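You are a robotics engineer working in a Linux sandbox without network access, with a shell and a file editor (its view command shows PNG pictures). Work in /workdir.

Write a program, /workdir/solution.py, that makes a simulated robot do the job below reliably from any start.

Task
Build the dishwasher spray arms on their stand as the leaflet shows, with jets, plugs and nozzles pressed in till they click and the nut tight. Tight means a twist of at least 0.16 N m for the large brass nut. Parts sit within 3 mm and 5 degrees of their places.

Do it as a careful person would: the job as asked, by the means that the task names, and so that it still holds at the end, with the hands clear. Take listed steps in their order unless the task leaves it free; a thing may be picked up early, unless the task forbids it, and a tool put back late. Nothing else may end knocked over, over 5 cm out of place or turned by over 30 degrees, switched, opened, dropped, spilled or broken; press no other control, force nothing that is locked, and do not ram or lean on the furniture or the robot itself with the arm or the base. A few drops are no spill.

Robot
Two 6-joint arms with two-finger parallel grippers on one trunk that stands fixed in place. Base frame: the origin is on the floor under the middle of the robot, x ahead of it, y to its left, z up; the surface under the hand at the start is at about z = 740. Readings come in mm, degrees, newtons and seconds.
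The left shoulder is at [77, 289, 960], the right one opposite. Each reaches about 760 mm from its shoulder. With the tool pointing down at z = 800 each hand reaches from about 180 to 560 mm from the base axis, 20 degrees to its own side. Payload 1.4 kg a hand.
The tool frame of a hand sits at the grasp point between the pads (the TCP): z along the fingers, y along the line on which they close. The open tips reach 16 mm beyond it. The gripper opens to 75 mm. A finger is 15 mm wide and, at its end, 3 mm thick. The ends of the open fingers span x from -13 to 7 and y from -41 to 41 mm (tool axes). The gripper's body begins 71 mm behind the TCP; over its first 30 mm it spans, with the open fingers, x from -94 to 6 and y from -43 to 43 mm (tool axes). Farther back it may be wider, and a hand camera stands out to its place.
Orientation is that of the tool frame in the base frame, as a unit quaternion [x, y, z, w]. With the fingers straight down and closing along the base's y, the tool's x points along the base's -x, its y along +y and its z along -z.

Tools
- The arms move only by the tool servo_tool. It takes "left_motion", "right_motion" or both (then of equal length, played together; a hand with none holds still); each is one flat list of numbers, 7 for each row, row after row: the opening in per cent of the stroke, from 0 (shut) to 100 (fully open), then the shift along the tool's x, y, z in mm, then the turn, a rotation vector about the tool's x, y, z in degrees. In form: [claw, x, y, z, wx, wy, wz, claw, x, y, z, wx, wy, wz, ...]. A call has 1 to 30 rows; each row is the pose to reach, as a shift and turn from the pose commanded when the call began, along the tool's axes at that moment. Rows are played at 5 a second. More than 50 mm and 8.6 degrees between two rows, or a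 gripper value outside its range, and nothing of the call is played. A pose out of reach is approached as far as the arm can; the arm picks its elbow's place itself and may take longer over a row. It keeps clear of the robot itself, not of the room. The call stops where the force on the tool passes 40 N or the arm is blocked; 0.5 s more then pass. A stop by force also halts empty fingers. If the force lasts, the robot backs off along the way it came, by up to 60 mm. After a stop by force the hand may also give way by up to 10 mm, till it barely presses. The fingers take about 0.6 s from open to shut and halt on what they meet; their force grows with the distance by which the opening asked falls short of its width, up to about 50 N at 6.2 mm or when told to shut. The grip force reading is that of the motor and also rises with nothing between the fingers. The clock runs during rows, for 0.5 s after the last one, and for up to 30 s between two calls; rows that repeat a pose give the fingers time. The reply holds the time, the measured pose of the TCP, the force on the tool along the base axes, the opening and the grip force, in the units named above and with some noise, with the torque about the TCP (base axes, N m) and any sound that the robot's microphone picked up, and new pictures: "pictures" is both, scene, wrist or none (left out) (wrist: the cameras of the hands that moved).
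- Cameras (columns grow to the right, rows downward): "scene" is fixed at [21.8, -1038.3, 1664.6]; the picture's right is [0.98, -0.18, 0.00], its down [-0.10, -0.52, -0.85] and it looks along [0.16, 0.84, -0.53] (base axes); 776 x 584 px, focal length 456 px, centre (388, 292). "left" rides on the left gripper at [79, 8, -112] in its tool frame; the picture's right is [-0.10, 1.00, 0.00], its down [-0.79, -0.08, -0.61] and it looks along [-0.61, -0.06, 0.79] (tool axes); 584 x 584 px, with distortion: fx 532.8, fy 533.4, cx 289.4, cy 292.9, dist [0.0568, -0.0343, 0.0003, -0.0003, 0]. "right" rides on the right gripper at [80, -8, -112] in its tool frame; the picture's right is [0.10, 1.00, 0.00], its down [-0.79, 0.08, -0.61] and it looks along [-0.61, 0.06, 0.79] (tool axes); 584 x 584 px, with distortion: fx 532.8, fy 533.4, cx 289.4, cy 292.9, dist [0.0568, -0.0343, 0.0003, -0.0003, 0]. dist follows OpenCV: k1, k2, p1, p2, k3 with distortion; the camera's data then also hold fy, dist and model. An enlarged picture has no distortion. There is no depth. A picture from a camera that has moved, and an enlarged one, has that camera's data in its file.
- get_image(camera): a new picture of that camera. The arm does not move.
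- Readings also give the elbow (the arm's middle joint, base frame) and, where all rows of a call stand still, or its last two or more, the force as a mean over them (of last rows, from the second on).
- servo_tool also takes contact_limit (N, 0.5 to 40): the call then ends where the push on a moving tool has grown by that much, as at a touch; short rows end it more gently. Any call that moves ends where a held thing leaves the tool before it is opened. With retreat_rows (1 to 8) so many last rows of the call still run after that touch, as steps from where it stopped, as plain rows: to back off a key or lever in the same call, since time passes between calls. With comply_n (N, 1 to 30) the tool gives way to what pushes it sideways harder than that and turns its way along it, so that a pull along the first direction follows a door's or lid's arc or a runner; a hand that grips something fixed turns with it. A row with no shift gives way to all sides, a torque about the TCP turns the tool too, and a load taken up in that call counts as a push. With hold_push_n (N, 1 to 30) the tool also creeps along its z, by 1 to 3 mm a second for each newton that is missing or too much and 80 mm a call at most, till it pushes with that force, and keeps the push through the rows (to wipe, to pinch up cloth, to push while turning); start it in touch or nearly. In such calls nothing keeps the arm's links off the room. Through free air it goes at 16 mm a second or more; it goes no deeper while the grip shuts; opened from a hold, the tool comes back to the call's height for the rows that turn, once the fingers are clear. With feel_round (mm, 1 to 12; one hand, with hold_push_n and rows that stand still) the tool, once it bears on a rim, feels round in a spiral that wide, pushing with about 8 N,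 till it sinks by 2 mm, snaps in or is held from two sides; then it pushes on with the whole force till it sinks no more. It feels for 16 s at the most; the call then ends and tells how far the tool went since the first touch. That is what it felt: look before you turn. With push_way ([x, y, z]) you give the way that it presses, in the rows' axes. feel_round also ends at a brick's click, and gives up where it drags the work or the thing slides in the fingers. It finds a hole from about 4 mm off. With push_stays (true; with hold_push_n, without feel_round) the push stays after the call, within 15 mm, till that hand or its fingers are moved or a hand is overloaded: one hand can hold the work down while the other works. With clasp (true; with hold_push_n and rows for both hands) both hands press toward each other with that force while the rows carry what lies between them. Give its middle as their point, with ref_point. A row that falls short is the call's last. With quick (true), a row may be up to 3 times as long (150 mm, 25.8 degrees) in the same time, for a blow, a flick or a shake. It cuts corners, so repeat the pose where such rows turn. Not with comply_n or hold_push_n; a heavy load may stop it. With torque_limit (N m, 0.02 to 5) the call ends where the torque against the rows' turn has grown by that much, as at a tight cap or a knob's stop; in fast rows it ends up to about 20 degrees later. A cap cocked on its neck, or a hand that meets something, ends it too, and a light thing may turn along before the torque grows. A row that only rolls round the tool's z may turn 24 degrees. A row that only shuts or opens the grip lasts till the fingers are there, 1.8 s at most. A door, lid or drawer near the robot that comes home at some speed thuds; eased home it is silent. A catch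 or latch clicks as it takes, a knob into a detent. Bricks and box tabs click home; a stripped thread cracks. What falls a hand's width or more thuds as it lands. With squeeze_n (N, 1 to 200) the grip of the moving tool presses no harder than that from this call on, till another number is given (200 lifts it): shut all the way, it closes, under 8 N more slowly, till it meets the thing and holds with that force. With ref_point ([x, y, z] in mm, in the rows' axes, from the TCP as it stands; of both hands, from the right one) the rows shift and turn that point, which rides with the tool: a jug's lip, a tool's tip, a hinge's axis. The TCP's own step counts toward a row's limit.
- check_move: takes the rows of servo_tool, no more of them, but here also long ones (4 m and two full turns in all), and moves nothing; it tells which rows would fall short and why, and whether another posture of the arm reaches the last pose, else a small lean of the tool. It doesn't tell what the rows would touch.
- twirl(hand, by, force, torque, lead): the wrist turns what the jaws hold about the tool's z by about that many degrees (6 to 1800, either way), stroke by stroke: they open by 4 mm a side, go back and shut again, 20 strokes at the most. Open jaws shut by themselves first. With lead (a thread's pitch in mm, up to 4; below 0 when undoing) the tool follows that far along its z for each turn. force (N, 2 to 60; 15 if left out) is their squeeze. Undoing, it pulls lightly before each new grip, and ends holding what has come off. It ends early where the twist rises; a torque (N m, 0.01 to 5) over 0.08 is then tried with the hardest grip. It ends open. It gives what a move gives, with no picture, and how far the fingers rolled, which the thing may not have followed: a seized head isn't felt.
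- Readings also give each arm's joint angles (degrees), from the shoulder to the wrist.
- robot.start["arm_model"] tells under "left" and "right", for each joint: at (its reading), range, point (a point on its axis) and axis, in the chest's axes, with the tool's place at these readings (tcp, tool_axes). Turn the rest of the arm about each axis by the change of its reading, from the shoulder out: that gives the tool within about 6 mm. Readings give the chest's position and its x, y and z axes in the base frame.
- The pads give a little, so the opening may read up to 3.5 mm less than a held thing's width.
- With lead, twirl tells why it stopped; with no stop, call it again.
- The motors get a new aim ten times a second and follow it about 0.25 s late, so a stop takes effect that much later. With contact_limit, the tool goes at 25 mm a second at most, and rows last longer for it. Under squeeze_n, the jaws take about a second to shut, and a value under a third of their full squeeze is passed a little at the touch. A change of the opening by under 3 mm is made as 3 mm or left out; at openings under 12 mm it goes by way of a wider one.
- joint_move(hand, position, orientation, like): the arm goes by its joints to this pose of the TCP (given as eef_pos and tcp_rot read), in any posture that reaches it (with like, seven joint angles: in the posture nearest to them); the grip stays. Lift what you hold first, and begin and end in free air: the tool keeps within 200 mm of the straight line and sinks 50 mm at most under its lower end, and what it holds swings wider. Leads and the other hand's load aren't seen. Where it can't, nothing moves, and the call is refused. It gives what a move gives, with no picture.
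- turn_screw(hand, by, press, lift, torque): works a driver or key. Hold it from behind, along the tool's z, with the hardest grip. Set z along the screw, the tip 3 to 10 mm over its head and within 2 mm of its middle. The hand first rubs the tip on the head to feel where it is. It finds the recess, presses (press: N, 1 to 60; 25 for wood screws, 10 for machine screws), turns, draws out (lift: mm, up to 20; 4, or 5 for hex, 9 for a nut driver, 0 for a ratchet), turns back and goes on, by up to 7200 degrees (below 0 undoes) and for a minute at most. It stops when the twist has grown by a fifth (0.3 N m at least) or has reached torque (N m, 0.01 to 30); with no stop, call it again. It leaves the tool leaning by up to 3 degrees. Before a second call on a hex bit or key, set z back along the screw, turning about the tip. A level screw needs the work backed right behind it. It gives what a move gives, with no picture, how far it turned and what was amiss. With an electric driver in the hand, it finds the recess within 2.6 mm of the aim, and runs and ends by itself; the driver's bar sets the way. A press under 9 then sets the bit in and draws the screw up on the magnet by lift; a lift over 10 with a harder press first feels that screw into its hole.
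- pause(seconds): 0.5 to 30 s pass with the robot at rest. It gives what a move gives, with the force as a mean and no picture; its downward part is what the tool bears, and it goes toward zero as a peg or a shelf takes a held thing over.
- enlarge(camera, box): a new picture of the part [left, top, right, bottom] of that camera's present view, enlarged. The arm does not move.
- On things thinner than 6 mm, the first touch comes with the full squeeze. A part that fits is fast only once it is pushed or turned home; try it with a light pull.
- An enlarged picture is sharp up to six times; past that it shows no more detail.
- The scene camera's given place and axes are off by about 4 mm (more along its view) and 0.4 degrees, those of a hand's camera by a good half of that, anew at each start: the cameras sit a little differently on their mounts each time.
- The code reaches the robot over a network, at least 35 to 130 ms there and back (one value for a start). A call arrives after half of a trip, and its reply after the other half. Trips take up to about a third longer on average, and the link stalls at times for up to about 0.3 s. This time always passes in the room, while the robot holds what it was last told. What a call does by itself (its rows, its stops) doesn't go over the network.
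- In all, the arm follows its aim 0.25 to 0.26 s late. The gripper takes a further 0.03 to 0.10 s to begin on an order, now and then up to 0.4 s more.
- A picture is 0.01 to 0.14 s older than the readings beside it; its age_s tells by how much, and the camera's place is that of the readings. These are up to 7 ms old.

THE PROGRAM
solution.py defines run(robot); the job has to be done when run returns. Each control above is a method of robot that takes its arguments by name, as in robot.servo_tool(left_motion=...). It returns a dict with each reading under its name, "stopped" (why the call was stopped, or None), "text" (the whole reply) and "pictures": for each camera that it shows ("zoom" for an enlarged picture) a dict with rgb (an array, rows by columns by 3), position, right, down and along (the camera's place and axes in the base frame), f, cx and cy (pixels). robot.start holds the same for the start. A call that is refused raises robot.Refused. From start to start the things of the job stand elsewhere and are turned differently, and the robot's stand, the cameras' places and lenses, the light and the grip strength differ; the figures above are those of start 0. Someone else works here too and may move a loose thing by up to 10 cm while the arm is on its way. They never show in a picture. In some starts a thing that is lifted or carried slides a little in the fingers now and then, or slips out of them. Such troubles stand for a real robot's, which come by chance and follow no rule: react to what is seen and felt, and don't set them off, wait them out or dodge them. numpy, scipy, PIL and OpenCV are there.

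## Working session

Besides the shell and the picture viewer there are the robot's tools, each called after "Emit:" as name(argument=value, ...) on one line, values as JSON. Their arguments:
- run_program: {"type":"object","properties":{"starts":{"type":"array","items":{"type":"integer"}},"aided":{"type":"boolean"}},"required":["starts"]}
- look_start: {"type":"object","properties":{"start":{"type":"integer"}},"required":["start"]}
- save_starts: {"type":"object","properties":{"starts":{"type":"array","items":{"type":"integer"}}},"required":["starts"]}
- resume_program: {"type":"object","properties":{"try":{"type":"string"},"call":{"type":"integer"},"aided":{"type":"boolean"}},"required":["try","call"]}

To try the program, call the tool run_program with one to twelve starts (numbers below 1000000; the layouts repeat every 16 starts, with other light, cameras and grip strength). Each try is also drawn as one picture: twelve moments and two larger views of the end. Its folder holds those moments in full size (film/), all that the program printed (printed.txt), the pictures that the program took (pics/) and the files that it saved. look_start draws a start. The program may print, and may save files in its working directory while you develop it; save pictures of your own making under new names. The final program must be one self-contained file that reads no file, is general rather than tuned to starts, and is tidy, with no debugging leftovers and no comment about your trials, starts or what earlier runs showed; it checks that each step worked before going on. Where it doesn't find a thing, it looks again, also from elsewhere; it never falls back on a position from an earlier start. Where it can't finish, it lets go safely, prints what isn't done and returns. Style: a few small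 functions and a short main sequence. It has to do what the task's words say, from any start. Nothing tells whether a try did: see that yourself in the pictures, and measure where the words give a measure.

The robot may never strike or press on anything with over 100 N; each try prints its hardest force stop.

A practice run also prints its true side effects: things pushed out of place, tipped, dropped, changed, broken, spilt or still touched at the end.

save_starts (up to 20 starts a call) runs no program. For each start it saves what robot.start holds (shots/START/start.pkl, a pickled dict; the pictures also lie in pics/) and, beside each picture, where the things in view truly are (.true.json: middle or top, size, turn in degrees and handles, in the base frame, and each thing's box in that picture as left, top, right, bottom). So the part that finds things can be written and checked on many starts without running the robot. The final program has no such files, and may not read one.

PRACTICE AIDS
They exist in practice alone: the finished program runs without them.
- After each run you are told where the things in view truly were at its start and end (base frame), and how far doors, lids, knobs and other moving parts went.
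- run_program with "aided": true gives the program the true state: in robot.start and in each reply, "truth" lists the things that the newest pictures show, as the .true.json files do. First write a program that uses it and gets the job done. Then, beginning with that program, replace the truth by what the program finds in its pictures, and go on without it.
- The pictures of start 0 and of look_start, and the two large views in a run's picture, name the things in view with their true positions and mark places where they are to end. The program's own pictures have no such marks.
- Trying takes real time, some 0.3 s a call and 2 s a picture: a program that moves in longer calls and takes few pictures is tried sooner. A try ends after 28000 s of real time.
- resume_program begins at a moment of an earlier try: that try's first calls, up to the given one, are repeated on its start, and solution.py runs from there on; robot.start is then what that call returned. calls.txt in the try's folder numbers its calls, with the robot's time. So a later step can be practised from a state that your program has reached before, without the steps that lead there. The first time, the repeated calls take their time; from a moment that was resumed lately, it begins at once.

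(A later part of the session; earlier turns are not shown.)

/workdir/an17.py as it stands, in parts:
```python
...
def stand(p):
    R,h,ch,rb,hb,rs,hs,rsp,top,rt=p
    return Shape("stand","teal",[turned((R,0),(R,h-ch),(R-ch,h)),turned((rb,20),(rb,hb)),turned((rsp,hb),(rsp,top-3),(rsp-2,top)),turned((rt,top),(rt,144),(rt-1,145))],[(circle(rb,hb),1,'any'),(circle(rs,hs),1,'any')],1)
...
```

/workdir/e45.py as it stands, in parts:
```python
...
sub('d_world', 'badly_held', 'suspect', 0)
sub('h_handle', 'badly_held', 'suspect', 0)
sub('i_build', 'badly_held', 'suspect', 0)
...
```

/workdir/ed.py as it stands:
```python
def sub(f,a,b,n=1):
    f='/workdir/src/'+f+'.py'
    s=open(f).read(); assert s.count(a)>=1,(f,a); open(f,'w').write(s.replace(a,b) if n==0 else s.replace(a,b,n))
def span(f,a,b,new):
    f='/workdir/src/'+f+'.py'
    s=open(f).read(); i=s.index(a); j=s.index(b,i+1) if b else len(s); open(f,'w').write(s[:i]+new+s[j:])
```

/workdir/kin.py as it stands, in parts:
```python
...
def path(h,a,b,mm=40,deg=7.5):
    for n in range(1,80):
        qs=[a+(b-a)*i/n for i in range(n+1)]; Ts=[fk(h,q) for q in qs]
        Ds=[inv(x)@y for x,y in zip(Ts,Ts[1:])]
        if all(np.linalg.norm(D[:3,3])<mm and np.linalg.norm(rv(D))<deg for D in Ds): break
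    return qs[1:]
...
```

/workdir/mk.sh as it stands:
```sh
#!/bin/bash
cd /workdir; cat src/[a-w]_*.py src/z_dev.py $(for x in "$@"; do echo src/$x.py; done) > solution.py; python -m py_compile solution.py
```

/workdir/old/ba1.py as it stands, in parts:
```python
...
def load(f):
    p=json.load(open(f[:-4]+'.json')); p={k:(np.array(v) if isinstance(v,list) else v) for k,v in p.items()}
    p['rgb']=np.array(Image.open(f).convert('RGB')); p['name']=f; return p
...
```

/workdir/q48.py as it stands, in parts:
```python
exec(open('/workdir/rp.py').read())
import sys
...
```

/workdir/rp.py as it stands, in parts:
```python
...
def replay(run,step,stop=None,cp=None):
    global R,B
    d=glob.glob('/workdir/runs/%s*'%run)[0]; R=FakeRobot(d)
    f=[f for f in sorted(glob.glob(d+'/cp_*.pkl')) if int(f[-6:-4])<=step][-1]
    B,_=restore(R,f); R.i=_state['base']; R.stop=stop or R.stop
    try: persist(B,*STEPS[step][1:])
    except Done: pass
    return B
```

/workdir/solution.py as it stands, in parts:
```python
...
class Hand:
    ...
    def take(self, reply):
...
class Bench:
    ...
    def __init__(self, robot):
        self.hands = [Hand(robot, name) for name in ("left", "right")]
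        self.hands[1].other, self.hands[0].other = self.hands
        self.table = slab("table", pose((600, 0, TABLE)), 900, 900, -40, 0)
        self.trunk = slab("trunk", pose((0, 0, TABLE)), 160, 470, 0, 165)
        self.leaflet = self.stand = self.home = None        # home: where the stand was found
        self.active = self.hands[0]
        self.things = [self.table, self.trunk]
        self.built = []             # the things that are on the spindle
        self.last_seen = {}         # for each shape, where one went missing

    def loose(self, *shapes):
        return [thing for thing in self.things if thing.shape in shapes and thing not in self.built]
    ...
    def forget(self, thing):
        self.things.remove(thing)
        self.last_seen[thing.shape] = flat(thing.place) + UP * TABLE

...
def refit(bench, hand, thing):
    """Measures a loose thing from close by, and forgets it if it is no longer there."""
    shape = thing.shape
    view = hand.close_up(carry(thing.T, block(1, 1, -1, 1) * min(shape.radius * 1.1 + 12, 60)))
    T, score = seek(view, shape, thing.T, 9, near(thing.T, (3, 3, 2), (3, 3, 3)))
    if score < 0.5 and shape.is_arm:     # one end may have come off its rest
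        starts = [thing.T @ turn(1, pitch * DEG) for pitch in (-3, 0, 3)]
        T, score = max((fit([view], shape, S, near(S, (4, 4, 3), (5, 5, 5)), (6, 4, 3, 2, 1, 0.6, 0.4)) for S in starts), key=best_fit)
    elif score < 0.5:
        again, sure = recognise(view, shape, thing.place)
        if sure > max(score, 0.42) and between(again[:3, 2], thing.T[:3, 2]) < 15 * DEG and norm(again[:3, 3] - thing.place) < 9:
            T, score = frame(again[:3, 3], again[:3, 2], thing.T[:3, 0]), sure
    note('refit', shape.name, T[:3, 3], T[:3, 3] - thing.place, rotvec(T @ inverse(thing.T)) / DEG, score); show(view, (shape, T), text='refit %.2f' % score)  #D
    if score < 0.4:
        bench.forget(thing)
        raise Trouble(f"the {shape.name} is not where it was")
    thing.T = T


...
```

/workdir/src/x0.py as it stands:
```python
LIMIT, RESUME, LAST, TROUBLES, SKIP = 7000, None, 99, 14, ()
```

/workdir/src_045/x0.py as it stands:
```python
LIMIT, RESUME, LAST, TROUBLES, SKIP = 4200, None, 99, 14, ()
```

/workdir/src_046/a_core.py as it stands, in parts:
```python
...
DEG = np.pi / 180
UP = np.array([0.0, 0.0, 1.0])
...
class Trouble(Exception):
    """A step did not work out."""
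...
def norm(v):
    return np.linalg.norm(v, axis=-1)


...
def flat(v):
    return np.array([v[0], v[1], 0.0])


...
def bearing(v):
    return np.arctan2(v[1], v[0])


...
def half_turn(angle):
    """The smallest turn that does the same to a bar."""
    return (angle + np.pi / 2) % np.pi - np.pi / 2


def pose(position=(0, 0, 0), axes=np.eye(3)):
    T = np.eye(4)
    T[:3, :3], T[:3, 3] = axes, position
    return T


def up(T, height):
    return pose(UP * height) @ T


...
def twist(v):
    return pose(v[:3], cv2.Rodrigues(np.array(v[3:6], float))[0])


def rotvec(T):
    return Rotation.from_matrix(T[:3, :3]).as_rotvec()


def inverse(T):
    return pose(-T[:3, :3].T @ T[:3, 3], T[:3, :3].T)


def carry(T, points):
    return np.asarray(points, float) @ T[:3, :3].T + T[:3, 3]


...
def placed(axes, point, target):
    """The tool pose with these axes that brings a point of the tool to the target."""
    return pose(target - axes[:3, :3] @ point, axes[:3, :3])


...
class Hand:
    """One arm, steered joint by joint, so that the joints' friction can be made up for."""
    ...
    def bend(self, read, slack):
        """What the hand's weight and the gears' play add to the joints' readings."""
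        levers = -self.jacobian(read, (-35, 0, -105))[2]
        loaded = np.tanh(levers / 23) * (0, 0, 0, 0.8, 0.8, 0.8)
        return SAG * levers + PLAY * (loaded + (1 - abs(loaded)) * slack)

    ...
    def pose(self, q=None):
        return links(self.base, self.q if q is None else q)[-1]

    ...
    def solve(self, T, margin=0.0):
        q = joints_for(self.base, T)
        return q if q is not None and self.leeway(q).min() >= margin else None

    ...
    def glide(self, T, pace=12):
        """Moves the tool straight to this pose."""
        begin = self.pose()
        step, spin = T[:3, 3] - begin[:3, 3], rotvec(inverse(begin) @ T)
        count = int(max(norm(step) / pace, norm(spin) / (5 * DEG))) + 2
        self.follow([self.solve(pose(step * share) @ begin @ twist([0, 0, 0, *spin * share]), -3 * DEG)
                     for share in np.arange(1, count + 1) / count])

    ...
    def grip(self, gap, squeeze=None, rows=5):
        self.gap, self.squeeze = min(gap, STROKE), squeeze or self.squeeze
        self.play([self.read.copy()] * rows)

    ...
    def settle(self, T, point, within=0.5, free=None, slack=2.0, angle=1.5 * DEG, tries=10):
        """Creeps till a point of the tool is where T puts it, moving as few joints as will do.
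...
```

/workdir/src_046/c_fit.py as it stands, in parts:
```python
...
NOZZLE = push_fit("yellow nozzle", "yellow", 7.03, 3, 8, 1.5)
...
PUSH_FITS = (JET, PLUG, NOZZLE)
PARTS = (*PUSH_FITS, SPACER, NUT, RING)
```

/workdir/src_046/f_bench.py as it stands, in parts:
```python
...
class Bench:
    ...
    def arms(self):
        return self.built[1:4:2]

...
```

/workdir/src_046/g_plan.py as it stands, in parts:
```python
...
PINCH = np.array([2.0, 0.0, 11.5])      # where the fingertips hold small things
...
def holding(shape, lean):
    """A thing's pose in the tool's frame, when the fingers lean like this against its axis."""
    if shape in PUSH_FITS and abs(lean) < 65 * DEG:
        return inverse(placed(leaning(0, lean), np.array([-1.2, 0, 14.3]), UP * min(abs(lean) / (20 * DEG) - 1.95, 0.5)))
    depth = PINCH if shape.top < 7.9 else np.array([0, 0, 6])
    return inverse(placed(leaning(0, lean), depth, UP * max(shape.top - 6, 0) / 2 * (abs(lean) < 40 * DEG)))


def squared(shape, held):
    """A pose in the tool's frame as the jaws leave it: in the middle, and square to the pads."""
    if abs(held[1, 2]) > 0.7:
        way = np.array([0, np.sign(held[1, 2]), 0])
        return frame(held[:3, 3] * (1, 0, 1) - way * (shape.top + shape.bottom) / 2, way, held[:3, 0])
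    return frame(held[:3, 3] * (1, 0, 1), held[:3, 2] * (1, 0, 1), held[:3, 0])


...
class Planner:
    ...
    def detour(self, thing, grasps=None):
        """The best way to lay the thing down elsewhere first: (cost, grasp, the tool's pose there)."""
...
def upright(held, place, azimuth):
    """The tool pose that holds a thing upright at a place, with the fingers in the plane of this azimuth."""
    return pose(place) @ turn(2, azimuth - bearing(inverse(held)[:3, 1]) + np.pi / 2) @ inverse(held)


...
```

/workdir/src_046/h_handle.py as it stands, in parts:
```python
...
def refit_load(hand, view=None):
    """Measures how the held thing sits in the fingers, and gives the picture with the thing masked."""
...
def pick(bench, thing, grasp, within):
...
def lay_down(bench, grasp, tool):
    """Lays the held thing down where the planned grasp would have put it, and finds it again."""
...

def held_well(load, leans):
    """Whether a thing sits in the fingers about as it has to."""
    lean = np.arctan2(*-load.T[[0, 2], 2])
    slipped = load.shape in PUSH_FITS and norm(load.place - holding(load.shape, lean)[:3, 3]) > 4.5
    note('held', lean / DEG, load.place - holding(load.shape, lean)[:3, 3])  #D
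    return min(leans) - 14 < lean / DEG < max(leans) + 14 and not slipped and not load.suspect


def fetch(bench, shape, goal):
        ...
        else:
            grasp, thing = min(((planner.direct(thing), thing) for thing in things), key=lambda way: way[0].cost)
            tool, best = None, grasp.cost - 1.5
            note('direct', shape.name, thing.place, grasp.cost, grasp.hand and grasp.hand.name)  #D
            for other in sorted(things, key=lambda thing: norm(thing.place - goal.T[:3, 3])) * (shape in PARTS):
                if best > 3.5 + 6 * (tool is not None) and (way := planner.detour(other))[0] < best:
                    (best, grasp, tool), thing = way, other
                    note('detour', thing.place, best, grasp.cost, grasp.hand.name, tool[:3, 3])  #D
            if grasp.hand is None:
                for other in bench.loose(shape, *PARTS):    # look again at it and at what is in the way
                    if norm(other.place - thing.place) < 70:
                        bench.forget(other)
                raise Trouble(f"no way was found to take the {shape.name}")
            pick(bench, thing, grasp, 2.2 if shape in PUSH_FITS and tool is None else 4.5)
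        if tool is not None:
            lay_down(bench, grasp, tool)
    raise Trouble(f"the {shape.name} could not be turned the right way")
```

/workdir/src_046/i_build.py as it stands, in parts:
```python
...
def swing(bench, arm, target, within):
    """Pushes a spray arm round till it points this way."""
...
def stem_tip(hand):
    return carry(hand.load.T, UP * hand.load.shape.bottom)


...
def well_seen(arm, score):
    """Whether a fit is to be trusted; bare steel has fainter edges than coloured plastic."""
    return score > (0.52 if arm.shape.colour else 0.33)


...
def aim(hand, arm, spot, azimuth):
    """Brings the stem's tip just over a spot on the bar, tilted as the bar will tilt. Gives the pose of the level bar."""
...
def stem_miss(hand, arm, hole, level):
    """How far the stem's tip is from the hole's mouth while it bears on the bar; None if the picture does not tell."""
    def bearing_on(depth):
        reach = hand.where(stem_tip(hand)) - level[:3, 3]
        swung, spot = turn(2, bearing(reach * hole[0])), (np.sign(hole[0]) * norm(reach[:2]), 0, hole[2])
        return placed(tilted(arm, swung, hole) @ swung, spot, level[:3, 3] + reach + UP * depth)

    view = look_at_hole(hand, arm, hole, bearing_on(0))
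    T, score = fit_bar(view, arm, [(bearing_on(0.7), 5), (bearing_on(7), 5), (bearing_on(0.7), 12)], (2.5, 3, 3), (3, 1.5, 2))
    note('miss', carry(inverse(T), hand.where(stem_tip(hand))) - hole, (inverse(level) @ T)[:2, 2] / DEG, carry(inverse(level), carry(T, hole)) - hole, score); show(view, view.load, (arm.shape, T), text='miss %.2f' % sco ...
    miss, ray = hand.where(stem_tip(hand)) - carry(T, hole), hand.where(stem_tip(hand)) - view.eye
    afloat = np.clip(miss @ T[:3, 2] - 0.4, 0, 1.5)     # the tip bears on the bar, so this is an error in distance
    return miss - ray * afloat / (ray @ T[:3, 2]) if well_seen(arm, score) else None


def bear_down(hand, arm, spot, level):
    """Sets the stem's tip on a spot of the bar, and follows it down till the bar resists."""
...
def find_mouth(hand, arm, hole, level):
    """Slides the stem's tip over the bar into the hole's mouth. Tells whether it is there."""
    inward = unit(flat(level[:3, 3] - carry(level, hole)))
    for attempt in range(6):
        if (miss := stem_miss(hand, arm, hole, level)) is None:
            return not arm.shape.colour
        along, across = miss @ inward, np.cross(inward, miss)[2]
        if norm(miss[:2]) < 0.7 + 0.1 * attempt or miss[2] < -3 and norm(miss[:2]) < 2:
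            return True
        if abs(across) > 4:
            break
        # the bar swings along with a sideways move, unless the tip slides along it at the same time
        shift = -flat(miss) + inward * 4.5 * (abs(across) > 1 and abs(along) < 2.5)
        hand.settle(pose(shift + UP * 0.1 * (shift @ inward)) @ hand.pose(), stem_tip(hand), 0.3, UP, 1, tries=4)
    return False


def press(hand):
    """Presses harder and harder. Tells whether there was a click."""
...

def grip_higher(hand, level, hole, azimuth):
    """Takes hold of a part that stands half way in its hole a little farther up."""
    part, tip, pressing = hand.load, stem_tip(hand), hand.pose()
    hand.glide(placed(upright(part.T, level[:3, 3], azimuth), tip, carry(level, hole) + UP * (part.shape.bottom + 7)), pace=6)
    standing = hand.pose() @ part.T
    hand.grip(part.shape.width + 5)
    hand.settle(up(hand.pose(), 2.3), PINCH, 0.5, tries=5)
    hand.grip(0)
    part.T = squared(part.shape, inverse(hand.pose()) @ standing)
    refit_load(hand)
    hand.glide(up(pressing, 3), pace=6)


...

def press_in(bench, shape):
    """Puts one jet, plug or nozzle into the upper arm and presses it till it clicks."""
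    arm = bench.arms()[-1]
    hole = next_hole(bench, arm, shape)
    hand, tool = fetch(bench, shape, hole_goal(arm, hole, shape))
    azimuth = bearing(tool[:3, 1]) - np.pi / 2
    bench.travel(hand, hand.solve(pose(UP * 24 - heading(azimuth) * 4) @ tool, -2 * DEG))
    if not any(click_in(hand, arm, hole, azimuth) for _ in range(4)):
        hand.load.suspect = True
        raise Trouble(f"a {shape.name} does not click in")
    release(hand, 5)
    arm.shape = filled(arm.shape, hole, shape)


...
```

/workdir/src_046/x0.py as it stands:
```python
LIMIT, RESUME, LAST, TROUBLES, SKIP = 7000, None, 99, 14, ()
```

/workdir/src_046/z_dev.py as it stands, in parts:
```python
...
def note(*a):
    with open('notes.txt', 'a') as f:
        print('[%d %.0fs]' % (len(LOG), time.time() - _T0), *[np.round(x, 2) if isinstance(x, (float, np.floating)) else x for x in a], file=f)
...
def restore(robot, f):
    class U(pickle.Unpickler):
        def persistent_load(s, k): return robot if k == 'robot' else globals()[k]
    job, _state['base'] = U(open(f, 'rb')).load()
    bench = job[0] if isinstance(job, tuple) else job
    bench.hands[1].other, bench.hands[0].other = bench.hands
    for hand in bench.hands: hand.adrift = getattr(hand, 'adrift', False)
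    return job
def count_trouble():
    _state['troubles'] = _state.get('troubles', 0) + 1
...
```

View /workdir/v/m.png

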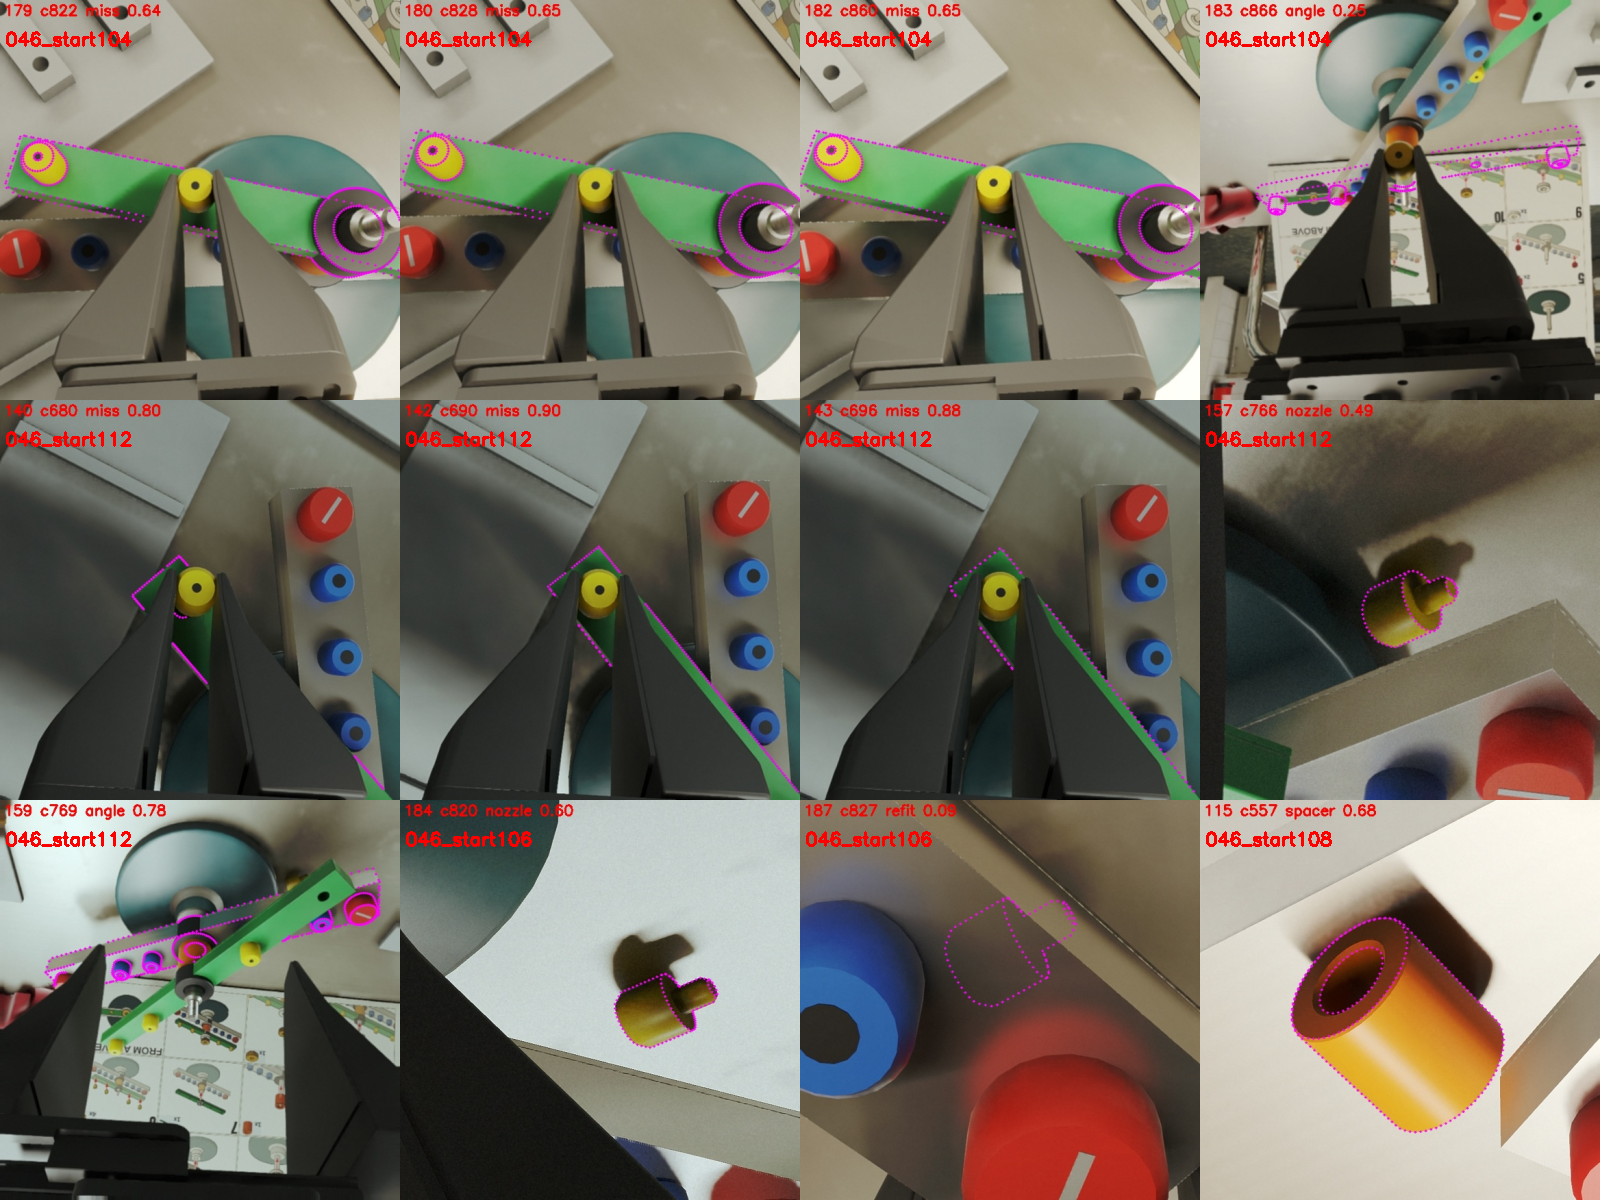

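```bash
cd /workdir && cat > e47.py <<'EOF'
from ed import *
sub('h_handle', '''def held_well(load, leans):
    """Whether a thing sits in the fingers about as it has to."""
    lean = np.arctan2(*-load.T[[0, 2], 2])
    slipped = load.shape in PUSH_FITS and norm(load.place - holding(load.shape, lean)[:3, 3]) > 4.5
    note('held', lean / DEG, load.place - holding(load.shape, lean)[:3, 3])  #D
    return min(leans) - 14 < lean / DEG < max(leans) + 14 and not slipped and not load.suspect
''', '''def how_held(load):
    """The fingers' lean against a held thing, and how far it sits from its proper place between them."""
    lean = np.arctan2(*-load.T[[0, 2], 2])
    return lean, load.place - holding(load.shape, lean)[:3, 3]


def held_well(load, leans):
    """Whether a thing sits in the fingers about as it has to."""
    lean, slip = how_held(load)
    note('held', lean / DEG, slip)  #D
    slipped = load.shape in PUSH_FITS and norm(slip) > 4.5
    return min(leans) - 14 < lean / DEG < max(leans) + 14 and not slipped and not load.suspect


def uncover(bench, planner, thing):
    """Swings the spray arms away from a part that lies near the stand, and lays that part down in the open."""
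    for arm in (bench.arms() + bench.arms())[len(bench.arms()) - 1:]:
        now = bearing(arm.T[:3, 0])
        with contextlib.suppress(Trouble):
            swing(bench, arm, now + half_turn(bearing(thing.place - arm.place) + np.pi / 2 - now), 20 * DEG)
    _, grasp, tool = planner.detour(thing)
    note('uncover', thing.place, grasp and grasp.cost)  #D
    if grasp:
        pick(bench, thing, grasp, 4.5)
        lay_down(bench, grasp, tool)
        raise Trouble(f"the {thing.shape.name} had to be moved first")
''')
sub('h_handle', '''            if grasp.hand is None:
''', '''            if grasp.hand is None:
                if shape in PARTS and norm(flat(thing.place - bench.stand.place)) < 260:
                    uncover(bench, planner, thing)
''')
sub('i_build', '''    return miss - ray * afloat / (ray @ T[:3, 2]) if well_seen(arm, score) else None
''', '''    miss -= ray * afloat / (ray @ T[:3, 2])
    return flat(miss - T[:3, 2] * (miss @ T[:3, 2])) + UP * (miss @ T[:3, 2]) if well_seen(arm, score) else None
''')
sub('i_build', "miss[2] < -3 and norm(miss[:2]) < 2:", "miss[2] < -3 and norm(miss[:2]) < 1.5:")
span('i_build', 'def grip_higher', 'def press_in', '''def bring_stem(hand, point, azimuth):
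    """Brings the stem's tip to a point, with the part as nearly upright as the arm's joints allow."""
    spin = rotvec(inverse(hand.pose()) @ upright(hand.load.T, point, azimuth))
    poses = [placed(hand.pose() @ twist([0, 0, 0, *spin * share]), stem_tip(hand), point) for share in np.linspace(1, 0, 6)]
    hand.glide(next((T for T in poses if hand.solve(T, -2.5 * DEG) is not None), poses[-1]), pace=6)


def grip_higher(hand, tip, azimuth):
    """Takes hold of a part farther up, while it stands half way in its hole with its tip at this point."""
    part, pressing = hand.load, hand.pose() @ hand.load.T
    bring_stem(hand, tip, azimuth)
    for attempt in range(3):
        lack = how_held(part)[1] @ part.T[:3, 2]
        note('lack', lack)  #D
        if attempt and lack < 0.9:
            break
        standing = hand.pose() @ part.T
        hand.grip(part.shape.width + 5)
        hand.settle(up(hand.pose(), np.clip(lack, 1.5, 3)), PINCH, 0.5, tries=5)
        hand.grip(0)
        part.T = squared(part.shape, inverse(hand.pose()) @ standing)
        refit_load(hand)
    tool = up(pressing @ inverse(part.T), 1.5)
    if hand.solve(tool, -2.5 * DEG) is not None:
        hand.glide(tool, pace=6)


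def click_in(hand, arm, hole, azimuth):
    """One go at a hole. Tells whether the part has clicked in."""
    inboard = 6.5 if hand.load.shape is NOZZLE else 0      # a first touch at the mouth would flick the light bar away
    spot = hole - (np.sign(hole[0]) * inboard, 0, 0)
    level, hand.sounds = aim(hand, arm, spot, azimuth), ""
    bear_down(hand, arm, spot, level)
    mouth = carry(level, hole)
    if find_mouth(hand, arm, hole, level):
        for regrips_left in (2, 1, 0):
            if press(hand):
                return True
            miss = stem_miss(hand, arm, hole, level)
            if miss is None or miss[2] > -4.5 or norm(miss[:2]) > 1.3 or not regrips_left:
                break
            grip_higher(hand, mouth + UP * (miss[2] - 0.7), azimuth)    # the stem is in, but the fingertips have met the bar
    for height in (-3, 22):     # held upright, the stem comes out without taking the bar along
        bring_stem(hand, mouth + UP * height, azimuth)
    return False


''')
EOF
cat ed.py; python e47.py; grep -n 'def press_in' src/i_build.py; grep -h 'push 21' -A4 runs/04[3456]*/notes.txt | grep ' miss ' | cut -c1-90 | head -50
```

```text
def sub(f,a,b,n=1):
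    f='/workdir/src/'+f+'.py'
    s=open(f).read(); assert s.count(a)>=1,(f,a); open(f,'w').write(s.replace(a,b) if n==0 else s.replace(a,b,n))
def span(f,a,b,new):
    f='/workdir/src/'+f+'.py'
    s=open(f).read(); i=s.index(a); j=s.index(b,i+1) if b else len(s); open(f,'w').write(s[:i]+new+s[j:])
425:def press_in(bench, shape):
[267 762s] miss [ 1.24 -0.81 -5.93] [ 4.  -1.2] [ 0.52  1.89 -7.44] 0.72
[918 2798s] miss [-0.02 -0.02 -4.99] [ 6.34 -1.94] [ 1.37 -1.02 -9.2 ] 0.72
[600 1985s] miss [-0.46 -0.09 -6.69] [-7.22  0.92] [ 0.74  1.28 -8.81] 0.73
[760 2752s] miss [-0.32 -0.24 -6.38] [-7.08 -3.62] [-1.02 -2.18 -8.04] 0.73
[776 2869s] miss [-0.22 -0.27 -6.58] [-7.02 -2.64] [-0.33 -2.03 -7.26] 0.74
[792 2974s] miss [-0.23 -0.43 -6.78] [-6.7  -1.09] [-0.61 -2.33 -7.08] 0.73
[449 1531s] miss [ 0.19 -0.24 -7.91] [ 4.13 -2.58] [ -0.19  -2.35 -11.72] 0.82
[676 2664s] miss [-0.28  0.16 -6.44] [-6.02  0.33] [-0.83  2.31 -7.94] 0.73
[168 510s] miss [-0.24  0.87 -0.2 ] [ 3.99 -1.92] [-1.06 -4.23 -9.86] 0.61
[667 2423s] miss [ 0.32  0.34 -5.3 ] [-8.16 -0.47] [ -1.3    1.68 -21.94] 0.84
[828 2997s] miss [ 0.22 -0.14 -5.3 ] [ 5.85 -2.39] [-0.1  -1.1  -8.74] 0.65
[844 3063s] miss [ 0.13 -0.04 -5.1 ] [ 5.69 -2.33] [ 0.12 -3.56 -8.36] 0.65
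[860 3129s] miss [-0.05  0.04 -5.69] [ 5.7  -2.46] [ 0.15 -2.75 -8.56] 0.65
[173 619s] miss [ 0.12 -0.28 -7.44] [ 4.04 -0.52] [ 1.02 -0.66 -6.02] 0.71
[469 1688s] miss [-0.4  -0.38 -8.59] [ 3.67 -0.45] [ -0.68  -3.86 -10.24] 0.81
[833 2923s] miss [ 0.38  0.14 -4.81] [6.55 1.46] [ -0.44  -5.35 -16.3 ] 0.88
[849 2989s] miss [ 0.72  7.94 -0.53] [7.02 1.48] [ -0.41  -7.69 -15.97] 0.77
[879 3096s] miss [ 0.17  0.05 -5.  ] [7.12 1.09] [ -0.23   0.77 -16.55] 0.84
[894 3154s] miss [ 0.13  0.09 -4.38] [6.76 0.71] [ -0.9    6.64 -16.12] 0.83
[412 1666s] miss [-0.14  0.72 -7.75] [-3.58  1.01] [ -0.8    2.8  -11.37] 0.82
[696 2862s] miss [ 1.63  1.77 -6.63] [8.19 6.45] [ -1.17   1.89 -12.9 ] 0.88
[554 2000s] miss [-0.6  -0.3  -7.58] [-4.1  0.1] [ -0.64   3.14 -12.18] 0.93
```

```bash
cd /workdir && cat dl.py; cat > q50.py <<'EOF'
exec(open('/workdir/rp.py').read())
import sys
run,cp,stop=sys.argv[1],int(sys.argv[2]),int(sys.argv[3])
class Hit(BaseException): pass
_un=uncover
def uncover(b,p,t):
    global P,TH
    P,TH=p,t; raise Hit
_n=note
def note(*a):
    if a[0] in('TROUBLE','direct','detour','swing','uncover'): _n(*a)
try: replay(run,cp,stop); print('no hit'); sys.exit()
except Hit: pass
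print('part',TH.place,'stand',B.stand.place,'bearing',bearing(TH.place-B.stand.place)/DEG,norm(flat(TH.place-B.stand.place)),[bearing(a.T[:3,0])/DEG for a in B.arms()])
def play(self,aims,**lim): self.aim=self.sent=list(aims)[-1]
Hand.play=play
def follow(self,path,**lim):
    if any(q is None for q in path): raise Trouble('reach')
    self.read=path[-1]-self.offsets-self.bend(path[-1]-self.offsets,self.slack)
Hand.follow=follow
Hand.picture=lambda *a:None
def find_angles(b,v): pass
def pick(b,t,g,w): print('pick',g.hand.name,g.cost)
def lay_down(b,g,t): print('lay',t[:3,3])
t0=time.time()
try: _un(B,P,TH)
except Trouble as e: print(e)
print([bearing(a.T[:3,0])/DEG for a in B.arms()], time.time()-t0)
EOF
./mk.sh x0 x2; (timeout 250 python q50.py 046_start108 13 600 2>&1 | tail -20) & (timeout 250 python q50.py 046_start112 18 800 2>&1 | tail -20 > /tmp/o2); wait; cat /tmp/o2
```

```text
import sys,glob
for _f in [x[13:-3] for x in sorted(glob.glob('/workdir/src/?_*.py'))]:
    try: exec(compile(open('/workdir/src/%s.py'%_f).read(),'/workdir/src/%s.py'%_f,'exec'))
    except FileNotFoundError: pass
class FakeRobot: pass
def fakehands(n=0):
    r=FakeRobot(); r.start=pickle.load(open('/workdir/shots/%d/start.pkl'%(n%16),'rb'))
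    return {k:Hand(r,k) for k in('left','right')}
def loadrun(d):
    H=fakehands(int(d.split('start')[1].strip('/')))
    V=[loadview(f) for f in sorted(glob.glob(d+'/views/*.png'))]
    for v in V: v.hand=H[v.name]
    try:
        for h,(o,m) in zip(H.values(),pickle.load(open(d+'/cal.pkl','rb'))): h.offsets,h.mount=o,m
    except FileNotFoundError: pass
    return H,V
def tile(ims,c,s,out='v/m.png'):
    ims=[cv2.resize(i,(s,s),interpolation=cv2.INTER_AREA) for i in ims]
    while len(ims)%c: ims.append(ims[0]*0)
    cv2.imwrite(out,np.vstack([np.hstack(ims[i:i+c]) for i in range(0,len(ims),c)])[...,::-1])
def gn(f,v,it=8,sc=2):
    for i in range(it):
        r=f(v); J=np.array([(f(v+1e-4*e)-r)/1e-4 for e in np.eye(len(v))]).T
        w=1/np.sqrt(1+(r/(sc if i>2 else 30))**2)
        v=v-np.linalg.lstsq(J*w[:,None],r*w,rcond=None)[0]
    return v
def grav(h,q):
    C=links(h.base,q); pts=[(C[2][:3,3]*.5+C[1][:3,3]*.5,1.2,2),(C[2][:3,3]*.5+C[3][:3,3]*.5,1.0,3),(C[4][:3,3],.45,4),((C[6]@[-44,0,-130,1])[:3],.4,5),((C[6]@[-30,0,-90,1])[:3],.7,6)]
    return np.array([sum(np.cross((p-C[j][:3,3])/1000,[0,0,-9.81*m])@C[j][:3,JOINT_AXES[j]] for p,m,n in pts if j<n) for j in range(6)])
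SH={'jet':JET,'plug':PLUG,'nozzle':NOZZLE,'spacer':SPACER,'ring':RING,'nut':NUT}
def shapeof(t):
    if 'board' in t['name']: return None
    for k in SH:
        if t['name'].endswith(k): return SH[k]
def loadcal(d):
    H,V=loadrun(d); hs,reads,pl,spots=pickle.load(open(d+'/cal2.pkl','rb'))
    for h,(o,m,b) in zip(H.values(),hs): h.offsets,h.mount,h.base=o,m,b
    for v,r in zip(V,reads): v.read=r; v.locate()
    return H,V,pickle.load(open(d+'/things.pkl','rb'))
def tagof(v): return v.tag if isinstance(v.tag,str) else v.tag['name']
def grid(im,xs,ys,step=10):
    im=im.copy()
    for i,x in enumerate(xs):
        if abs(x%step)<1e-6: cv2.line(im,(i,0),(i,8),(255,0,0),1); cv2.putText(im,'%d'%x,(i-8,20),0,.35,(255,0,0),1)
    for i,y in enumerate(ys):
        if abs(y%step)<1e-6: cv2.line(im,(0,i),(8,i),(255,0,0),1); cv2.putText(im,'%d'%y,(10,i+4),0,.35,(255,0,0),1)
    return im
def near0(T0,ps,rs):
    return lambda T: np.r_[(T[:3,3]-T0[:3,3])/ps, rotvec(T@inverse(T0))/(np.array(rs)*DEG)]
def views(run,*ns):
    d=sorted(glob.glob('/workdir/runs/%s*'%run))[0]
    return [loadview(d+'/views/%03d.png'%n) for n in ns]
def rectify(v,T,ext,res=30):
    "image on the plane through the thing's axis that faces the camera"
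    z=T[:3,2]; s=unit(np.cross(z,T[:3,3]-v.eye)); xs=(np.arange(-ext*res,ext*res)/res).round(4)
    return grid(sample(v.rgb,v.pixels(T[:3,3]+xs[None,:,None]*s+xs[:,None,None]*z),cv2.INTER_CUBIC),xs,xs,2)
def calib(data, make, p0, rounds=4, tilt=3):
    "joint fit of shape parameters and poses; data = [(view, T)]"
    p=np.array(p0,float); Ts=[T for v,T in data]
    for r in range(rounds):
        sh=make(p); H=np.eye(len(p))*2.0; g=np.zeros(len(p)); sc=[]
        for i,(v,_) in enumerate(data):
            T,s=fit([v],sh,Ts[i],near(Ts[i],(3,3,3),(tilt,)*3),(2,1,.6,.4,.3) if r==0 else (.5,.3)); Ts[i]=T; sc.append(s)
            P,N,K=edge_points(v,sh,T); px=v.pixels(carry(T,P)); scale=v.scale(T[:3,3])
            shift,clear=find_edges(v,px,N,K,sh.colour,max(.3*scale,2),1); use=clear>.15
            P,N,px,shift,w=P[use],N[use],px[use],shift[use],np.sqrt(clear[use]/(1+(shift[use]/.8)**2))
            def allp(s): return np.vstack(s.bodies+[x[0] for x in s.rims])
            A=allp(sh); idx=np.argmin(((P[:,None]-A[None])**2).sum(2),1)
            Jp=np.array([np.sum((v.pixels(carry(T,P+(allp(make(p+e*1e-2))-A)[idx]))-px)*N,1)/1e-2 for e in np.eye(len(p))]).T*w[:,None]
            Jt=np.array([np.sum((v.pixels(carry(T@twist(e*1e-4),P))-px)*N,1)/1e-4 for e in np.eye(6)]).T*w[:,None]
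            Q=np.linalg.inv(Jt.T@Jt+np.diag([1e-4]*3+[(1/(tilt*DEG))**2]*3)); B=Jp.T@Jt
            H+=Jp.T@Jp-B@Q@B.T; g+=Jp.T@(shift*w)-B@Q@Jt.T@(shift*w)
        p=p+np.linalg.solve(H,g)
    print(p.round(3),'+-',np.sqrt(np.diag(np.linalg.inv(H))).round(3),np.round(sc,2)); return p,Ts
def loadsweep(s):
    d='/workdir/runs/034_start%d'%s
    r=FakeRobot(); b=restore(r,d+'/cp_swept.pkl'); V=[loadview(f) for f in sorted(glob.glob(d+'/views/*.png'))]
    for v in V: v.hand=b.hands[v.name=='right']
    return b,V,pickle.load(open(d+'/things.pkl','rb'))
SW=[17,18,19,20,21,22,23,24,26,27,28]
def tagged(d,name):
    out=[]
    for f in sorted(glob.glob(d+'/views/*.pkl')):
        t=pickle.load(open(f,'rb'))
        if not isinstance(t['tag'],str) and any(n==name for n,_ in t['tag']): out.append((f,t))
    return out
Shape.is_arm=False; Shape.inserts=()
[551] direct orange spacer [ 593.48 -240.18  754.  ] inf None
part [ 593.48 -240.18  754.  ] stand [528.97 -71.38 740.25] bearing -69.08411348621844 180.70171513072248 [np.float64(117.69327813610539)]
[551] swing 117.69 200.92
[551] swing -159.08 200.92
[551] swing -159.08 -159.08
[551] uncover [ 593.48 -240.18  754.  ] 1.74
pick right 1.7410797617942857
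lay [ 406.76 -359.04  768.  ]
the orange spacer had to be moved first
[np.float64(-159.08411348621848)] 3.4284160137176514
[766] direct yellow nozzle [494.94   3.53 747.07] inf None
part [494.94   3.53 747.07] stand [534.89 -79.42 739.89] bearing 115.7179189535201 92.07192107426434 [np.float64(119.28665817673256), np.float64(151.75725093229147)]
[766] swing 151.76 205.72
[766] swing -154.28 205.72
[766] swing 119.29 205.72
[766] swing -154.28 205.72
[766] swing -154.28 -154.28
[766] uncover [494.94   3.53 747.07] 1.4
pick right 1.3976062300364251
lay [351.78  64.83 769.85]
the yellow nozzle had to be moved first
[np.float64(-154.2820810464799), np.float64(-154.28208104647993)] 10.188596487045288
```

```bash
cd /workdir && cat > e48.py <<'EOF'
from ed import *
sub('f_bench', '''        self.last_seen = {}         # for each shape, where one went missing
''', '''        self.last_seen = {}         # for each shape, where one went missing
        self.unseen = []            # places where a thing did not show from close by
''')
sub('h_handle', '''        bench.forget(thing)
        raise Trouble(f"the {shape.name} is not where it was")
''', '''        bench.forget(thing)
        bench.unseen.append(thing.place)
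        raise Trouble(f"the {shape.name} is not where it was")
''')
sub('h_handle', '''            if grasp.hand is None:
                if shape in PARTS and norm(flat(thing.place - bench.stand.place)) < 260:
                    uncover(bench, planner, thing)
''', '''            if grasp.hand is None or any(norm(thing.place - place) < 12 for place in bench.unseen):
                uncover(bench, planner, thing)
            if grasp.hand is None:
''')
sub('h_handle', '''    for arm in (bench.arms() + bench.arms())[len(bench.arms()) - 1:]:
''', '''    if not bench.arms() or thing.shape not in PARTS or norm(flat(thing.place - bench.stand.place)) > 260:
        return
    for arm in bench.arms()[1:] + bench.arms():     # the upper one may be dragged along by the lower one
''')
sub('x2', '''            for hand in bench.hands:
                hand.take(rb.start)
''', '''            bench.unseen = getattr(bench, 'unseen', [])
            for hand in bench.hands:
                hand.take(rb.start)
''')
EOF
python e48.py; sed -i 's/^    B,_=restore(R,f); /    B,_=restore(R,f); B.unseen=getattr(B,"unseen",[]); /' rp.py
grep -h 'CHECKPOINT 1[78]' runs/046_start104*/notes.txt runs/046_start106*/notes.txt;  ls runs | tail -22 | tr '\n' ' '; sed -n '/^def restore/,/^def /p' src/z_dev.py
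timeout 250 python q50.py 046_start106 18 900 2>&1 | tail -20
echo "LIMIT, RESUME, LAST, TROUBLES, SKIP = 1500, '/workdir/runs/046_start112/cp_18.pkl', 20, 8, ()" > src/x0.py; ./mk.sh x0 x2; python -m py_compile solution.py
```

```text
[677 2471s] CHECKPOINT 17 call 677
[752 2740s] CHECKPOINT 18 call 752
[688 2464s] CHECKPOINT 17 call 688
[774 2771s] CHECKPOINT 18 call 774
045_start102 045_start103 045_start92 045_start93 045_start94 045_start95 045_start96 045_start97 045_start98 045_start99 046_start104 046_start105 046_start106 046_start107 046_start108 046_start109 046_start110 046_start111 046_start112 046_start113 046_start114 046_start115 def restore(robot, f):
    class U(pickle.Unpickler):
        def persistent_load(s, k): return robot if k == 'robot' else globals()[k]
    job, _state['base'] = U(open(f, 'rb')).load()
    bench = job[0] if isinstance(job, tuple) else job
    bench.hands[1].other, bench.hands[0].other = bench.hands
    for hand in bench.hands: hand.adrift = getattr(hand, 'adrift', False)
    return job
def count_trouble():
Trouble: the right arm was stopped in row 19 (right hand): the held thing left the tool; the commanded pose is now the measured one.
[791] TROUBLE the right arm was stopped in row 19 (right hand): the held thing left the tool; the commanded pose is now the measured one 
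[820] swing 60.5 30.5
[825] swing 30.53 30.5
[825] direct yellow nozzle [466.96 175.72 747.06] inf None
[825] detour [466.96 175.72 747.06] 2.71 1.48 left [363.45 130.03 770.73]
Trouble: the yellow nozzle is not where it was.
[827] TROUBLE the yellow nozzle is not where it was 
[838] direct yellow nozzle [466.46 175.25 747.06] inf None
[838] detour [466.46 175.25 747.06] 4.85 3.6 left [363.45 130.03 770.73]
part [466.46 175.25 747.06] stand [534.25  53.35 740.25] bearing 119.07829779734499 139.47691293476277 [np.float64(124.32482946207377), np.float64(31.231636235477026)]
[838] swing 31.23 29.08
[838] swing 124.32 209.08
[838] swing -150.92 209.08
[838] swing 31.23 29.08
[838] uncover [466.46 175.25 747.06] 0.34
pick left 0.3435732644449011
lay [323.65 198.03 770.52]
the yellow nozzle had to be moved first
[np.float64(-150.921702202655), np.float64(31.231636235477026)] 3.6742842197418213
```

Emit:
resume_program(try="046_start112", call=763)

```text
start 112: the program ran to its end; ended at 1707 s after 122 calls; force stops 0; side effects: none; picture: runs/047_start112/film.png
truly, at the start (base frame, mm): spray arm stand middle [532.0, -80.0, 812.0], turned 69.0 degrees; white bearing ring middle [462.0, -483.0, 745.0], turned -6.0 degrees; steel wash arm middle [388.0, -60.0, 765.0], turned -90.0 degrees; orange spacer middle [407.0, -417.0, 763.0], turned 139.0 degrees; green rinse arm middle [325.0, -60.0, 762.0], turned -90.0 degrees; white bearing ring middle [596.0, -492.0, 745.0], turned -46.0 degrees; blue wash jet middle [468.0, 311.0, 756.0], turned -156.0 degrees; blue wash jet middle [502.0, 267.0, 756.0], turned -151.0 degrees; blue wash jet middle [401.0, 307.0, 756.0], turned -170.0 degrees; blue wash jet middle [368.0, 296.0, 748.0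], turned -42.0 degrees; blue wash jet middle [566.0, 290.0, 756.0], turned -176.0 degrees; red end plug middle [433.0, 153.0, 758.0], turned -26.0 degrees; red end plug middle [332.0, 195.0, 750.0], turned 69.0 degrees; yellow rinse nozzle middle [335.0, -339.0, 747.0], turned 101.0 degrees; yellow rinse nozzle middle [359.0, -438.0, 747.0], turned 58.0 degrees; yellow rinse nozzle middle [562.0, -270.0, 755.0], turned -163.0 degrees
truly, at the end (base frame, mm): spray arm stand middle [532.0, -80.0, 812.0], turned 69.0 degrees; white bearing ring middle [532.0, -80.0, 785.0], turned 173.0 degrees; steel wash arm middle [532.0, -80.0, 801.0], turned 29.0 degrees; orange spacer middle [533.0, -80.0, 827.0], turned -115.0 degrees; green rinse arm middle [532.0, -80.0, 850.0], turned 28.0 degrees; white bearing ring middle [596.0, -492.0, 745.0], turned -46.0 degrees; blue wash jet middle [496.0, -100.0, 811.0], turned 82.0 degrees; blue wash jet middle [440.0, -132.0, 809.0], turned -76.0 degrees; blue wash jet middle [625.0, -28.0, 809.0], turned 154.0 degrees; blue wash jet middle [569.0, -59.0, 809.0], turned 165.0 degrees; blue wash jet middle [468.0, -116.0, 809.0], turned -80.0 degrees; blue wash jet middle [597.0, -43.0, 809.0], turned -106.0 degrees; red end plug middle [651.0, -13.0, 809.0], turned 175.0 degrees; red end plug middle [414.0, -146.0, 809.0], turned -12.0 degrees; yellow rinse nozzle middle [479.0, -108.0, 856.0], turned 146.0 degrees; yellow rinse nozzle middle [638.0, -23.0, 856.0], turned 113.0 degrees
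Trouble: the yellow nozzle had to be moved first.
```

```bash
cd /workdir; d=$(ls -dt runs/*/ | head -1); echo $d; grep -v 'cands\|colours\| load \| measure \|landing' $d/notes.txt | cut -c1-150 | head -70
```

```text
runs/047_start112/
[0 1998s] ===== 18 nozzle 4 cpu 2
[3 2008s] identify yellow nozzle [492.24   4.27 749.12] [ 0.53 -0.85 -0.  ] 0.53
[3 2009s] identify orange spacer [462.75   7.67 751.92] [-0.08 -0.14 -0.99] 0.05
[3 2010s] holes [0.43]
[3 2010s] direct yellow nozzle [494.43   3.87 747.04] inf None
[3 2010s] swing 151.76 205.91
[8 2045s] angle green rinse arm -153.88 [-0.37  0.76 -1.15] 0.78
[8 2048s] angle steel wash arm 119.44 [-0.25  2.02 -1.97] 0.8
[8 2048s] swing -153.88 205.91
[8 2048s] swing 119.44 205.91
[14 2102s] angle green rinse arm -76.24 [-0.92  1.89 -1.91] 0.79
[14 2104s] angle steel wash arm -150.98 [-2.6   1.33 -0.97] 0.69
[14 2104s] swing -150.98 205.91
[14 2104s] swing -76.24 -154.09
[19 2131s] angle green rinse arm -152.65 [-1.05  1.78 -0.99] 0.78
[19 2133s] angle steel wash arm -151.24 [-2.75  0.67 -0.8 ] 0.65
[19 2133s] swing -152.65 -154.09
[19 2137s] uncover [494.43   3.87 747.04] 0.66
[22 2152s] refit yellow nozzle [493.69   6.03 745.54] [-0.74  2.16 -1.5 ] [-2.23  2.32  0.21] 0.75
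[26 2158s] placed left 0.59 [-0.9  -0.98  0.52]
[27 2160s] gripped left 0.59 12.8 [-0.59 -1.17  0.64]
[34 2179s] identify yellow nozzle [370.24  66.35 755.26] [ 0.48  0.88 -0.  ] 0.72
[34 2179s] anchor yellow nozzle [370.47  66.05 755.18] -0.08 [ 0.18 -0.39 -0.  ] 0.52
[34 2179s] TROUBLE the yellow nozzle had to be moved first 
[37 2189s] find stand 0.57 [-1.05 -0.12  0.13]
[37 2190s] angle green rinse arm -152.59 [ 0.61  1.2  -2.33] 0.79
[37 2193s] angle steel wash arm -151.41 [-1.4   0.29 -0.79] 0.67
[37 2193s] holes [1.9] -45 [0.46]
[37 2193s] swing -152.59 -197.59
[41 2213s] angle green rinse arm 165.57 [ 1.67  1.69 -1.02] 0.76
[41 2215s] angle steel wash arm -151.33 [-0.36  0.95 -0.25] 0.77
[41 2215s] swing 165.57 -197.59
[41 2215s] holes [0.38]
[41 2215s] direct yellow nozzle [370.47  66.05 755.18] 1.15 left
[45 2227s] refit yellow nozzle [369.9  65.  755.7] [-0.58 -1.05  0.52] [-1.22 -0.61  0.56] 0.83
[50 2233s] placed left 0.77 [-1.02  0.05  0.52]
[51 2235s] gripped left 0.77 12.8 [-2.3   0.13  0.42]
[53 2239s] setting left 0.3
[53 2239s] held -45.15 [ 0.17 -0.19  1.  ]
[55 2243s] setting left 0.31
[55 2243s] held -45.13 [ 0.2  -0.2   0.96]
[71 2296s] descended [-2.01  0.37 -8.06] [-6.7, 2.8, 1.9]
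[72 2298s] miss [-8.25  0.24  0.35] [4.94 0.53] [-0.22 -0.12 -9.25] 0.85
[77 2317s] miss [-0.02 -3.1  -0.12] [3.71 0.47] [ 0.11  3.16 -6.93] 0.83
[82 2332s] miss [-5.53 -0.98 -0.07] [3.45 0.46] [ 0.04  5.   -7.07] 0.82
[87 2350s] miss [ 0.03  4.19 -0.51] [3.33 0.25] [ 0.06  0.54 -7.04] 0.86
[103 2411s] descended [  0.07   0.24 -10.05] [-7.1, 3.2, 1.8]
[104 2414s] miss [-7.57  0.63 -0.99] [5.   0.13] [ 1.28 -0.54 -9.71] 0.86
[109 2433s] miss [ 0.29  0.13 -0.46] [4.73 0.06] [ 1.63 -1.03 -9.29] 0.86
[110 2441s] push 7 [ 0.73  1.74 -7.83] [0.6, 0.2, 6.4] 12.2
[111 2447s] TEXT heard: snap
[111 2447s] push 13 [  1.56   3.11 -17.84] [-2.0, -0.1, 12.6] 12.2
[114 2462s] CHECKPOINT 19 call 877
[114 2462s] ===== 19 lining up the arms cpu 45
[117 2475s] angle green rinse arm 163.71 [ 1.73  1.56 -2.3 ] 0.74
[117 2477s] angle steel wash arm -151.18 [-1.    1.52 -0.63] 0.77
[117 2477s] line up 45.11
[117 2477s] TRUTH
[117 2477s] swing 163.71 208.82
[121 2504s] angle green rinse arm -152.48 [-0.2   0.95 -1.24] 0.77
[121 2506s] angle steel wash arm -151.22 [-2.04 -0.11 -0.71] 0.58
[121 2506s] swing -152.48 208.82
[121 2506s] line up 1.27
[121 2506s] TRUTH
[121 2506s] CHECKPOINT 20 call 884
[122 2515s] DONE
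```

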